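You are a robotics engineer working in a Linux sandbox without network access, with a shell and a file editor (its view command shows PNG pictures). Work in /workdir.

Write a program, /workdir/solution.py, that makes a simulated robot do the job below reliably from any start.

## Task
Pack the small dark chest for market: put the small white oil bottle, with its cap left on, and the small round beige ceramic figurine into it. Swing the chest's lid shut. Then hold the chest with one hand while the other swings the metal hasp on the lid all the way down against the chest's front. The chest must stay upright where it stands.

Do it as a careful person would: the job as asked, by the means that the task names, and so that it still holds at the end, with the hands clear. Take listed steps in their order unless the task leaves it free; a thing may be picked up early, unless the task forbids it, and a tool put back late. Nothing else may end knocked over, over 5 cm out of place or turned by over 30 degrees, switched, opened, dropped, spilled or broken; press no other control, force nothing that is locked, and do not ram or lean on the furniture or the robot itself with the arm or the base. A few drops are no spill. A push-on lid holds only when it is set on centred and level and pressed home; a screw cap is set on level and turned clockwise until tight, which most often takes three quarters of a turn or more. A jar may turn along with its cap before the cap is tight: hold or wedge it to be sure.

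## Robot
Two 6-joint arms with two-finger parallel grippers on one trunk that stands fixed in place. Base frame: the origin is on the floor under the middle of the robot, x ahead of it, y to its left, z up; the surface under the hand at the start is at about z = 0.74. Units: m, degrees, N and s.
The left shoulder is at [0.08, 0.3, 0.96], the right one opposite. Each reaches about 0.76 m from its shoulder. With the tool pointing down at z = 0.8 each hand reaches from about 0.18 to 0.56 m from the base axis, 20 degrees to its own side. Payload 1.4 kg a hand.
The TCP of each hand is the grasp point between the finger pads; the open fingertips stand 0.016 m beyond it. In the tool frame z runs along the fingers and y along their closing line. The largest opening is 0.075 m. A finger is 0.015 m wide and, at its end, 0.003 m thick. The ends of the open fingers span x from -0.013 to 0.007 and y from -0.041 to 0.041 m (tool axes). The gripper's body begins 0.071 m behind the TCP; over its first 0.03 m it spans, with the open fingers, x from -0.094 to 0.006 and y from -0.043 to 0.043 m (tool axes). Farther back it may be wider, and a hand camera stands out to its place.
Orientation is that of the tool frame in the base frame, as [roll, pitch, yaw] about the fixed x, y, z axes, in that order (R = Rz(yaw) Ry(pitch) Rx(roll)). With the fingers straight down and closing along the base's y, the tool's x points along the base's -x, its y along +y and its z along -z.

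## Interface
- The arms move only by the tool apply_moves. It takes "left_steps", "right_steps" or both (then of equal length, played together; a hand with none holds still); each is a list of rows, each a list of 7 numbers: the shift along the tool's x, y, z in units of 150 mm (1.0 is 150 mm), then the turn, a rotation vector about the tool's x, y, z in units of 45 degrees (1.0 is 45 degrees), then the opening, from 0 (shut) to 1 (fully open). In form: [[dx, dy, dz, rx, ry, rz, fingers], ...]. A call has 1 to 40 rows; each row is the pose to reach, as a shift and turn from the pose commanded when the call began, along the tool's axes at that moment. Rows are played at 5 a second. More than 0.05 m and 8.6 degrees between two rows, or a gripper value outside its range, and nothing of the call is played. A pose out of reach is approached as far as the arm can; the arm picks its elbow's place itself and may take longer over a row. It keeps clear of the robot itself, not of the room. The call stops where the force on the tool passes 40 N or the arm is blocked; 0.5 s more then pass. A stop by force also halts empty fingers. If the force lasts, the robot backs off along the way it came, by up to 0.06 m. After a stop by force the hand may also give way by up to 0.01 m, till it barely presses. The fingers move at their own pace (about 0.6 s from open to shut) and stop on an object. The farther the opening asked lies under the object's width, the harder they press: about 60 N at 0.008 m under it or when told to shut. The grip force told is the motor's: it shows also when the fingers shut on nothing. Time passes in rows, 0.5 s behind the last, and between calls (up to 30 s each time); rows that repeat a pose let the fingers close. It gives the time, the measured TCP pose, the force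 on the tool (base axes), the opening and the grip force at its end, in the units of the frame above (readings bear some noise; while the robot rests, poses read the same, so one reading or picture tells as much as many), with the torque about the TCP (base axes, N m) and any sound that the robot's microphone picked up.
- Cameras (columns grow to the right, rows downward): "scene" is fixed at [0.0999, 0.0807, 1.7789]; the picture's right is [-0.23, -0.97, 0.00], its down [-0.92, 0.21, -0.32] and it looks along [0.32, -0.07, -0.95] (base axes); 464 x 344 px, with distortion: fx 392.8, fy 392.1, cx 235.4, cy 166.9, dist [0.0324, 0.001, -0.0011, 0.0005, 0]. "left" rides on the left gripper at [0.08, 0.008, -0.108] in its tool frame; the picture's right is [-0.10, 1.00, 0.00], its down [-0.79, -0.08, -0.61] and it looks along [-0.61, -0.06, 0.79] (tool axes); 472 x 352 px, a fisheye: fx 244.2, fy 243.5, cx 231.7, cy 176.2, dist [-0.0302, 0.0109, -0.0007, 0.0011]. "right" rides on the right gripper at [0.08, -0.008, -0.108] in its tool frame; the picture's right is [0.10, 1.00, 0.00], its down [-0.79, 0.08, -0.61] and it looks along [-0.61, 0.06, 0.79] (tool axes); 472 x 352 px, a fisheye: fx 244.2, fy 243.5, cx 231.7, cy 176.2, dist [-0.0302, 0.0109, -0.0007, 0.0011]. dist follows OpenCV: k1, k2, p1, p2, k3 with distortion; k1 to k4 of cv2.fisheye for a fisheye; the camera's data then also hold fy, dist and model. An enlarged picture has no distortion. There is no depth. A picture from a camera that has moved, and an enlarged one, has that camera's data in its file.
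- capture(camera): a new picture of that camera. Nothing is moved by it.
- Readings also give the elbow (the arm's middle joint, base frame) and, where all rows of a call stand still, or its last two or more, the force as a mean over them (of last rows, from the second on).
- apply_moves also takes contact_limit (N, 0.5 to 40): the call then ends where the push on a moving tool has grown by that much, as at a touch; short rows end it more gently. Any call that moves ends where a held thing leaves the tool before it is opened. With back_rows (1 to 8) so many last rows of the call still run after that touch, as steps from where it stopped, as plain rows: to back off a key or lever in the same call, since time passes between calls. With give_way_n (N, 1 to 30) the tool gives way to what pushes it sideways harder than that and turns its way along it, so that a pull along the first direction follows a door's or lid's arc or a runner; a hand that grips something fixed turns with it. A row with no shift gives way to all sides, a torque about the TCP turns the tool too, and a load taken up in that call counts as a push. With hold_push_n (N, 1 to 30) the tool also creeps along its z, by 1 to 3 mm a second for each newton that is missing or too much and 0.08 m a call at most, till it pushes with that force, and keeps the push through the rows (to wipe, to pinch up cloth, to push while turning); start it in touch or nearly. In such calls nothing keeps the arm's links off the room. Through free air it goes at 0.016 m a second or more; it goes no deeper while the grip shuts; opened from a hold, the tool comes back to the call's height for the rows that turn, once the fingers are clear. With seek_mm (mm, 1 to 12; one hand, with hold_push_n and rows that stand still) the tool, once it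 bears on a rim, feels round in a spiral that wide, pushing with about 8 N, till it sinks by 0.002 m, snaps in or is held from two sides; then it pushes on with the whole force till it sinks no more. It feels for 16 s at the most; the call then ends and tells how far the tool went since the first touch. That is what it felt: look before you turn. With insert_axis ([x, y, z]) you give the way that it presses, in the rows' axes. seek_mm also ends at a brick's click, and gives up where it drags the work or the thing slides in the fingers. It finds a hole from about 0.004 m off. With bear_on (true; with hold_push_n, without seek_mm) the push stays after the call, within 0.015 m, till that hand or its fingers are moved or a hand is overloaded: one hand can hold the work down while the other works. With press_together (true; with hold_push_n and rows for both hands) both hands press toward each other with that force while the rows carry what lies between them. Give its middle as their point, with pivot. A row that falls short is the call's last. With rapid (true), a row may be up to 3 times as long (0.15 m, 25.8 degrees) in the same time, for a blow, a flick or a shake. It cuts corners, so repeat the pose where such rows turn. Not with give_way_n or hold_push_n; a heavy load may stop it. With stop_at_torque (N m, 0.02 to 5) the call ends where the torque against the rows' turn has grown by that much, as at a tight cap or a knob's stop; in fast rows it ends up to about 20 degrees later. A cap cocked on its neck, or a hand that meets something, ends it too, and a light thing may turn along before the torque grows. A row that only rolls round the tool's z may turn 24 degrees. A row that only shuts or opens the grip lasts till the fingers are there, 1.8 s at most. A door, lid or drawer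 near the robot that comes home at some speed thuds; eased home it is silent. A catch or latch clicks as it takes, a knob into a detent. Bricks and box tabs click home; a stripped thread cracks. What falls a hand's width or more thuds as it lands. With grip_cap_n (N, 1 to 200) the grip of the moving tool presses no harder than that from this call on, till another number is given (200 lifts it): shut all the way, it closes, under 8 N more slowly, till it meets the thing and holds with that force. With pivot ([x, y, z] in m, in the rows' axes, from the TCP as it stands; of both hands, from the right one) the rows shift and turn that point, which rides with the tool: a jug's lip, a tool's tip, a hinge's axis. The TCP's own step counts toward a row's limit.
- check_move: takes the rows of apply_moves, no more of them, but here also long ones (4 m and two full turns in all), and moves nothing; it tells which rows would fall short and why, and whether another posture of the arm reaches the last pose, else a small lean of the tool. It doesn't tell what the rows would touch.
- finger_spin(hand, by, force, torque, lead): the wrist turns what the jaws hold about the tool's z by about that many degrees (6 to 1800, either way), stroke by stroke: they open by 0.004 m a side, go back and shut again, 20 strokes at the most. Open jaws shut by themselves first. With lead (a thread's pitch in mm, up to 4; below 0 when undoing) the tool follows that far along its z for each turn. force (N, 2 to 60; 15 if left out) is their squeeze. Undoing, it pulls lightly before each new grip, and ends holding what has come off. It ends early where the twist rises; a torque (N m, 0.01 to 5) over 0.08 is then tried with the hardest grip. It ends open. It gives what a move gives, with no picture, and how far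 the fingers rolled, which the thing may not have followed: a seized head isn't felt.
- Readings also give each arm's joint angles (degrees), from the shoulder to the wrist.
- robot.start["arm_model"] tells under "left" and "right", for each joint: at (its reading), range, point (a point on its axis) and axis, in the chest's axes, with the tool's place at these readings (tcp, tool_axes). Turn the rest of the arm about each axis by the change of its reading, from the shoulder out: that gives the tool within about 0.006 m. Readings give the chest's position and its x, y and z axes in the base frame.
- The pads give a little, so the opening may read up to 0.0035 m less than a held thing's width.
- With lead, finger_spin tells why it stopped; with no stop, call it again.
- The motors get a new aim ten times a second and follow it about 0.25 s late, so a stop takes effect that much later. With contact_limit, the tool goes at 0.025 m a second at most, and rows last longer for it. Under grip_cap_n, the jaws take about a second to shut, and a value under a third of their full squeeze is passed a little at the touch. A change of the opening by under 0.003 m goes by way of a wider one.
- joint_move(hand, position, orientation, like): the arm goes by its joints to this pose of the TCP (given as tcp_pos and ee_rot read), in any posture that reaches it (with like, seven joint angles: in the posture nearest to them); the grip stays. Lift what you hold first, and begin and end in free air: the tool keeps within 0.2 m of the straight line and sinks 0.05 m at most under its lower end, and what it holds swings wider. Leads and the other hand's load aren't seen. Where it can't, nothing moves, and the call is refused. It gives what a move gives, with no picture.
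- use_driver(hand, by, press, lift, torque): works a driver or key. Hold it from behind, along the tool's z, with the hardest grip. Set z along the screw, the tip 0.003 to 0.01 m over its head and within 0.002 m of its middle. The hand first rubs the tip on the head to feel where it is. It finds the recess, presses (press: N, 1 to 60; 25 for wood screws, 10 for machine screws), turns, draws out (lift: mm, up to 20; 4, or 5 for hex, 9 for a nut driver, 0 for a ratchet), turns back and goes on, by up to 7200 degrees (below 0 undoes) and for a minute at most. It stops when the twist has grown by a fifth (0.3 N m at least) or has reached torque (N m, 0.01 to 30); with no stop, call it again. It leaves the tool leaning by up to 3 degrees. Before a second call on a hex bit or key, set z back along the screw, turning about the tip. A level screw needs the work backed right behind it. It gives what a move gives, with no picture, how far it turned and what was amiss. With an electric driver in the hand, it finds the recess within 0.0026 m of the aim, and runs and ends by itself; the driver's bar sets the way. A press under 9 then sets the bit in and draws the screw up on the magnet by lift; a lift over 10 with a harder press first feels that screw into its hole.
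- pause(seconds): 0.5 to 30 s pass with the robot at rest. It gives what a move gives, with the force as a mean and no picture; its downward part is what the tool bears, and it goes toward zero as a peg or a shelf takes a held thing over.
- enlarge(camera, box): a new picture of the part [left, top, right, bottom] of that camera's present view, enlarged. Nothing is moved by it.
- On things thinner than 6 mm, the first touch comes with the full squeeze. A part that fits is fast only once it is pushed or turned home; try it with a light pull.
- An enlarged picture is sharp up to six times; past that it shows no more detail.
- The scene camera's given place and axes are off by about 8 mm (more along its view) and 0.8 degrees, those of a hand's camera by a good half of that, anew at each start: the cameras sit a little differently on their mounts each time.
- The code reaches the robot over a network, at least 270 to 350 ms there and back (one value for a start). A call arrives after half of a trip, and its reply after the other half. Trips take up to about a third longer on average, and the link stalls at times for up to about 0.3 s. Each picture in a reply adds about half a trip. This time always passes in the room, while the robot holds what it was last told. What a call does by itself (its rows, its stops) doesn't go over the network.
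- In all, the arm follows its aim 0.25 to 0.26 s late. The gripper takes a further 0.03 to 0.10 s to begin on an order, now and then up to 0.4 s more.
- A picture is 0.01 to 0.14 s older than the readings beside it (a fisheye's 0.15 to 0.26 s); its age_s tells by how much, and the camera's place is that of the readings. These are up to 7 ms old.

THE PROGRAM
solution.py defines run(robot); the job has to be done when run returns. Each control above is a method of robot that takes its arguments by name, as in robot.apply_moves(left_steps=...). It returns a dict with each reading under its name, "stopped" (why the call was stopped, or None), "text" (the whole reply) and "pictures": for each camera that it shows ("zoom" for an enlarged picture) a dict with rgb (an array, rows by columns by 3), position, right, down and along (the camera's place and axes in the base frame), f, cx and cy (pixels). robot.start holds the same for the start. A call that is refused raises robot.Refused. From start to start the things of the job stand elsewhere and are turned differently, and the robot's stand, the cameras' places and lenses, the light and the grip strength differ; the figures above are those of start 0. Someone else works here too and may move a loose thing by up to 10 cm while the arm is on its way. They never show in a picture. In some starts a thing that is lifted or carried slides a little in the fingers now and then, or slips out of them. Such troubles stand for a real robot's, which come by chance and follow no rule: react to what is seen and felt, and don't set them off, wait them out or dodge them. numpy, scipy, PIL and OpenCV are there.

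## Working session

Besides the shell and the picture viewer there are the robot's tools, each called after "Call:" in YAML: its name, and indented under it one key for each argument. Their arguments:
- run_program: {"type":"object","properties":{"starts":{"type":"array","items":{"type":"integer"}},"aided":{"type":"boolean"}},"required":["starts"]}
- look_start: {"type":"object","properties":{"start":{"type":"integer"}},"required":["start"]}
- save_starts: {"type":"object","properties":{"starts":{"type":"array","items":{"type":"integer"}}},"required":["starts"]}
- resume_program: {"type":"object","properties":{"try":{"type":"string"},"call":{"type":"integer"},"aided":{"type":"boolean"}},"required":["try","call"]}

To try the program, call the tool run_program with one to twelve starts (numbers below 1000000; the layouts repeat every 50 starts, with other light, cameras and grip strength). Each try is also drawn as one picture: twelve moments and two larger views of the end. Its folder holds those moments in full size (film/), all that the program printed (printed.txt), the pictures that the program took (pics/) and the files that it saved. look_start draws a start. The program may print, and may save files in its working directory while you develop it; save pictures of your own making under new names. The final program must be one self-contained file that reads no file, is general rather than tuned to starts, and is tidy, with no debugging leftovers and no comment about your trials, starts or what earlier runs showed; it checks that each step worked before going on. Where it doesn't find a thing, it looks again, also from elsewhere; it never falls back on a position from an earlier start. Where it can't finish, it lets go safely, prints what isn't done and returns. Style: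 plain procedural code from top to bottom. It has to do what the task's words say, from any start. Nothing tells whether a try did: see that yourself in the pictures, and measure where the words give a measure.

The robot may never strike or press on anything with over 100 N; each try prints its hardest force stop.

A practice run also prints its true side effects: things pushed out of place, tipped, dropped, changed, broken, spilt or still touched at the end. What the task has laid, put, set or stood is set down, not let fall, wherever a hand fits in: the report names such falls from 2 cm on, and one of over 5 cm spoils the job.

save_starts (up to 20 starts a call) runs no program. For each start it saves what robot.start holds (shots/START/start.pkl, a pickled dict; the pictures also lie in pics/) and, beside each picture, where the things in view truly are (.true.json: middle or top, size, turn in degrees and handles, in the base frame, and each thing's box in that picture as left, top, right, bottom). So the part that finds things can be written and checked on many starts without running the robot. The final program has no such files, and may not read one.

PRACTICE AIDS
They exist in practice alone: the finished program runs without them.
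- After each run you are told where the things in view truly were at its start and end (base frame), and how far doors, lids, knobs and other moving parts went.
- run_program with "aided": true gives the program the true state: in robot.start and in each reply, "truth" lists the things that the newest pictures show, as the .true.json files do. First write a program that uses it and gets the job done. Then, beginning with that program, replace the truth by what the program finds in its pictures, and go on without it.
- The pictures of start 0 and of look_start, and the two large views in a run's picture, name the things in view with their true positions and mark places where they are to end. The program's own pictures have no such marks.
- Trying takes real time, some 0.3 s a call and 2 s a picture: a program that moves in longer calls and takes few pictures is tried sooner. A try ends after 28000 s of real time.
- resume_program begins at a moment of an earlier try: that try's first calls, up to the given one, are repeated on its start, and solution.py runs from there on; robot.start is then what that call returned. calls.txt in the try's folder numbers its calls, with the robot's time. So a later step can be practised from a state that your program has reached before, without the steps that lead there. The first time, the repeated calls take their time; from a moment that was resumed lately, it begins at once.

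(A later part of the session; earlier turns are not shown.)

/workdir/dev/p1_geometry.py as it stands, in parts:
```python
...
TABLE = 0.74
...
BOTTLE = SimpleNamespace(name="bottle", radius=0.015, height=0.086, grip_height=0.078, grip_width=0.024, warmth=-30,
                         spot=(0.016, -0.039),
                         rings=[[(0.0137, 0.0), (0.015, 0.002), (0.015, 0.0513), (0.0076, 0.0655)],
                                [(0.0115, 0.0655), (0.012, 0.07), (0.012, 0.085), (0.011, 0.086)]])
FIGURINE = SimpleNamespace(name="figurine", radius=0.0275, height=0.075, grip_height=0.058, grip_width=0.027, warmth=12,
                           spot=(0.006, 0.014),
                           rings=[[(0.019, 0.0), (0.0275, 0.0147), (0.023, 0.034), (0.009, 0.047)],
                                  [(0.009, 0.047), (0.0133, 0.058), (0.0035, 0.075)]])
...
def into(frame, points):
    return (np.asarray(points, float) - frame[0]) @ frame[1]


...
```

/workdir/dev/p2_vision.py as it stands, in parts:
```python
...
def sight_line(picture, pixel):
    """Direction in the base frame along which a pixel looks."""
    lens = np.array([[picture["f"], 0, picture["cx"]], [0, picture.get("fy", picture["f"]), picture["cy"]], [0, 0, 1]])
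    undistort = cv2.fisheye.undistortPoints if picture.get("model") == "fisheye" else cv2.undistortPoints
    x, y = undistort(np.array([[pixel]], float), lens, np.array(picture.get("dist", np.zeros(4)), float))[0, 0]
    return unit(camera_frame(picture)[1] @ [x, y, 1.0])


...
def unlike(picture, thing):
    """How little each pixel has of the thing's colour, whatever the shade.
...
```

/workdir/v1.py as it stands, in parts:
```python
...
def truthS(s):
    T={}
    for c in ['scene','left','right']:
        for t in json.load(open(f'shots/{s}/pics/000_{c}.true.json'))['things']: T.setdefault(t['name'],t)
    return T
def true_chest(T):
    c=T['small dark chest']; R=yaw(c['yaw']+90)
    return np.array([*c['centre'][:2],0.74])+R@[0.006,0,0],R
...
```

View /workdir/pics/a.png

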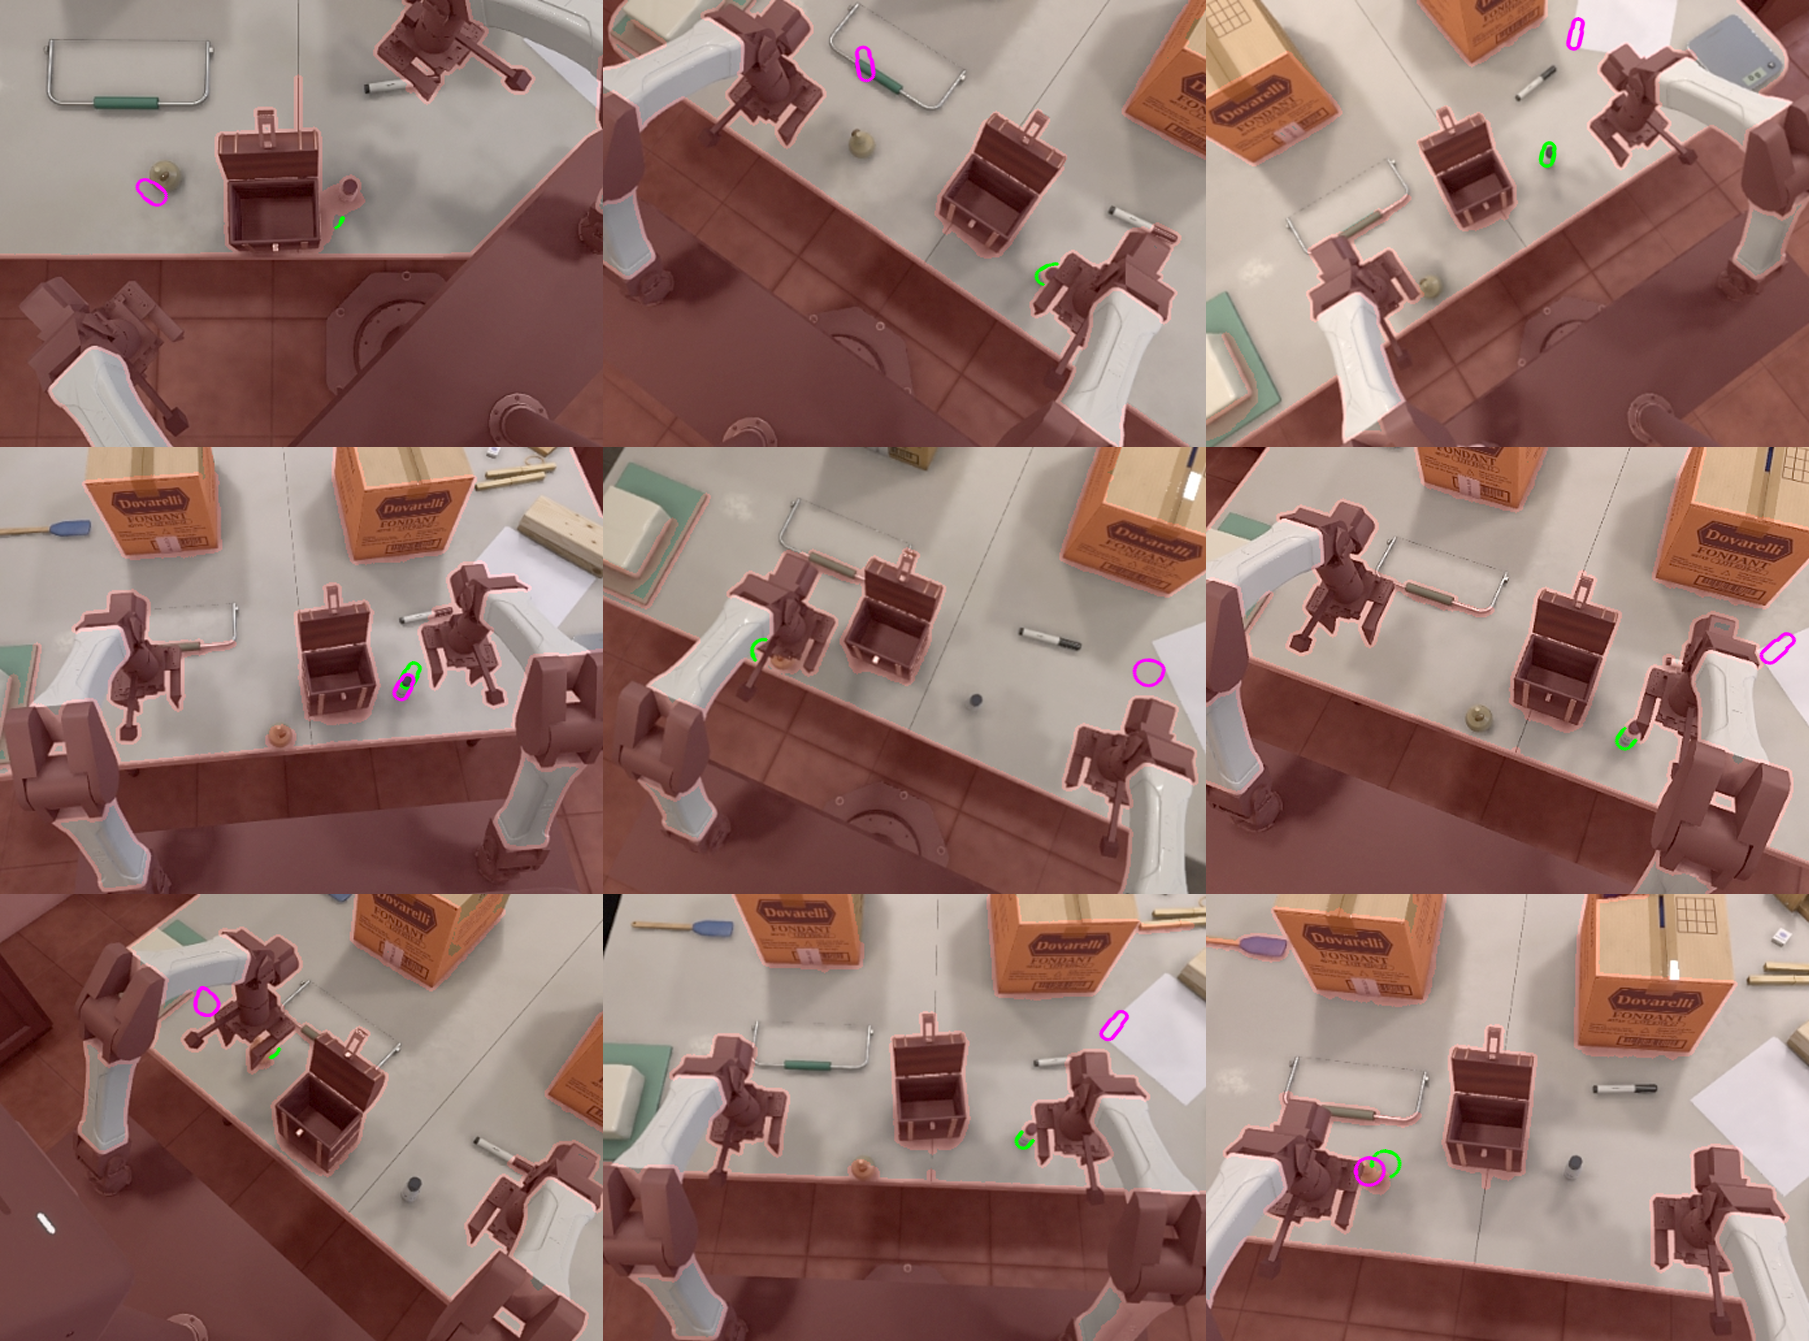

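```bash
cd /workdir; cat > t12.py <<'E'
from v1 import *
def spots(image, radius):
    soft = cv2.GaussianBlur(image, (0, 0), 0.4 * radius)
    rim = cv2.GaussianBlur(image, (0, 0), 0.15 * radius)
    ring = [np.roll(rim, np.round(1.8 * radius * np.array([np.cos(a), np.sin(a)])).astype(int), (0, 1)) for a in np.radians(range(0, 360, 24))]
    score = np.sort(ring, 0)[2] - soft
    rows, columns = np.nonzero((score == cv2.dilate(score, np.ones((int(3 * radius),) * 2))) & (score > 0.4))
    order=np.argsort(-score[rows, columns])
    return np.column_stack([columns, rows])[order],score[rows,columns][order]
for s in range(40):
    d=pickle.load(open(f'shots/{s}/start.pkl','rb')); pic=d['pictures']['scene']; T=truthS(s); C=true_chest(T)
    sc=pic['f']/np.linalg.norm(pic['position']-C[0]-[0,0,.05])
    line='%2d'%s
    for th,nm,r,z in((BOTTLE,'small oil bottle',.014,.078),(FIGURINE,'cream hen figurine',.026,.03)):
        px,S=spots(unlike(pic,th),r*sc); L=[]
        for p,v in zip(px,S):
            ray=sight_line(pic,p); X=pic['position']+ray*(TABLE+z-pic['position'][2])/ray[2]; c=into(C,X)
            if .2<X[0]<.85 and abs(X[1])<.6 and not(abs(c[1])<.075 and abs(c[0])<.055): L.append((v,X))
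        e=[np.linalg.norm(o[:2]-T[nm]['centre'][:2]) for _,o in L]; k=int(np.argmin(e))
        line+=' %s rank %d err %.0f sc %.1f other %.1f n %d|'%(th.name,k,e[k]*1000,L[k][0],L[0 if k else 1][0] if len(L)>1 else 0,len(L))
    print(line)
E
python3 t12.py
```

```text
 0 bottle rank 0 err 17 sc 3.8 other 3.4 n 56| figurine rank 0 err 19 sc 2.7 other 0.9 n 3|
 1 bottle rank 0 err 6 sc 3.5 other 3.1 n 44| figurine rank 0 err 6 sc 2.9 other 1.1 n 4|
 2 bottle rank 0 err 16 sc 5.7 other 4.4 n 37| figurine rank 0 err 15 sc 2.5 other 1.0 n 5|
 3 bottle rank 0 err 7 sc 4.7 other 3.0 n 57| figurine rank 0 err 8 sc 2.9 other 0.8 n 5|
 4 bottle rank 0 err 5 sc 4.1 other 3.3 n 40| figurine rank 0 err 10 sc 2.6 other 1.0 n 5|
 5 bottle rank 0 err 15 sc 4.3 other 3.9 n 43| figurine rank 0 err 6 sc 3.0 other 1.4 n 5|
 6 bottle rank 2 err 22 sc 5.1 other 5.8 n 34| figurine rank 0 err 19 sc 2.7 other 0.7 n 7|
 7 bottle rank 0 err 18 sc 5.1 other 4.2 n 68| figurine rank 0 err 21 sc 3.0 other 0.6 n 6|
 8 bottle rank 0 err 5 sc 5.1 other 4.7 n 36| figurine rank 0 err 10 sc 1.8 other 1.7 n 5|
 9 bottle rank 0 err 9 sc 3.8 other 3.4 n 35| figurine rank 0 err 17 sc 2.8 other 1.0 n 6|
10 bottle rank 1 err 5 sc 3.5 other 4.3 n 34| figurine rank 0 err 14 sc 1.8 other 0.8 n 3|
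11 bottle rank 0 err 12 sc 5.3 other 3.9 n 51| figurine rank 0 err 15 sc 2.8 other 2.6 n 5|
12 bottle rank 12 err 14 sc 1.2 other 4.0 n 44| figurine rank 0 err 5 sc 2.4 other 1.0 n 5|
13 bottle rank 0 err 20 sc 3.6 other 3.4 n 60| figurine rank 0 err 10 sc 2.7 other 0.8 n 3|
14 bottle rank 0 err 5 sc 4.2 other 3.3 n 43| figurine rank 0 err 7 sc 2.9 other 0.9 n 5|
15 bottle rank 1 err 13 sc 4.0 other 4.0 n 48| figurine rank 1 err 25 sc 1.2 other 6.0 n 7|
16 bottle rank 0 err 12 sc 4.8 other 4.2 n 45| figurine rank 0 err 8 sc 2.6 other 1.5 n 5|
17 bottle rank 0 err 10 sc 3.9 other 3.5 n 57| figurine rank 0 err 17 sc 2.7 other 0.7 n 4|
18 bottle rank 1 err 18 sc 3.1 other 3.5 n 44| figurine rank 0 err 15 sc 2.6 other 0.8 n 3|
19 bottle rank 0 err 21 sc 3.8 other 3.4 n 60| figurine rank 0 err 13 sc 2.6 other 0.7 n 3|
20 bottle rank 0 err 1 sc 4.5 other 4.2 n 39| figurine rank 0 err 13 sc 1.2 other 0.9 n 3|
21 bottle rank 0 err 23 sc 4.9 other 4.4 n 49| figurine rank 0 err 21 sc 2.7 other 0.9 n 4|
22 bottle rank 1 err 8 sc 3.4 other 3.4 n 54| figurine rank 0 err 9 sc 3.1 other 0.8 n 3|
23 bottle rank 0 err 25 sc 5.2 other 4.0 n 52| figurine rank 0 err 26 sc 2.7 other 1.0 n 5|
24 bottle rank 0 err 19 sc 3.7 other 3.3 n 54| figurine rank 0 err 24 sc 2.8 other 0.8 n 6|
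25 bottle rank 3 err 13 sc 2.9 other 6.7 n 32| figurine rank 0 err 4 sc 1.9 other 0.4 n 2|
26 bottle rank 0 err 5 sc 4.0 other 3.2 n 35| figurine rank 2 err 9 sc 0.8 other 1.0 n 5|
27 bottle rank 0 err 9 sc 4.3 other 3.4 n 43| figurine rank 0 err 19 sc 2.6 other 0.7 n 6|
28 bottle rank 0 err 12 sc 4.4 other 3.1 n 51| figurine rank 0 err 12 sc 3.0 other 0.9 n 5|
29 bottle rank 0 err 7 sc 4.2 other 3.3 n 36| figurine rank 0 err 11 sc 2.7 other 2.1 n 4|
30 bottle rank 10 err 8 sc 1.2 other 3.7 n 54| figurine rank 0 err 10 sc 1.8 other 0.9 n 4|
31 bottle rank 0 err 15 sc 3.4 other 3.2 n 52| figurine rank 0 err 18 sc 3.0 other 0.8 n 5|
32 bottle rank 1 err 19 sc 3.9 other 4.5 n 50| figurine rank 0 err 25 sc 2.8 other 0.6 n 6|
33 bottle rank 0 err 24 sc 3.7 other 3.0 n 54| figurine rank 0 err 27 sc 2.4 other 1.1 n 6|
34 bottle rank 1 err 4 sc 5.7 other 6.8 n 31| figurine rank 0 err 6 sc 2.5 other 0.6 n 2|
35 bottle rank 0 err 15 sc 4.1 other 3.2 n 49| figurine rank 0 err 20 sc 2.6 other 1.0 n 6|
36 bottle rank 1 err 14 sc 4.7 other 4.8 n 36| figurine rank 1 err 36 sc 1.2 other 1.8 n 3|
37 bottle rank 0 err 9 sc 3.2 other 3.1 n 49| figurine rank 0 err 10 sc 2.9 other 0.8 n 5|
38 bottle rank 0 err 20 sc 3.4 other 3.4 n 58| figurine rank 0 err 20 sc 2.7 other 0.9 n 4|
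39 bottle rank 2 err 10 sc 3.3 other 3.8 n 55| figurine rank 0 err 11 sc 2.7 other 0.8 n 5|
```

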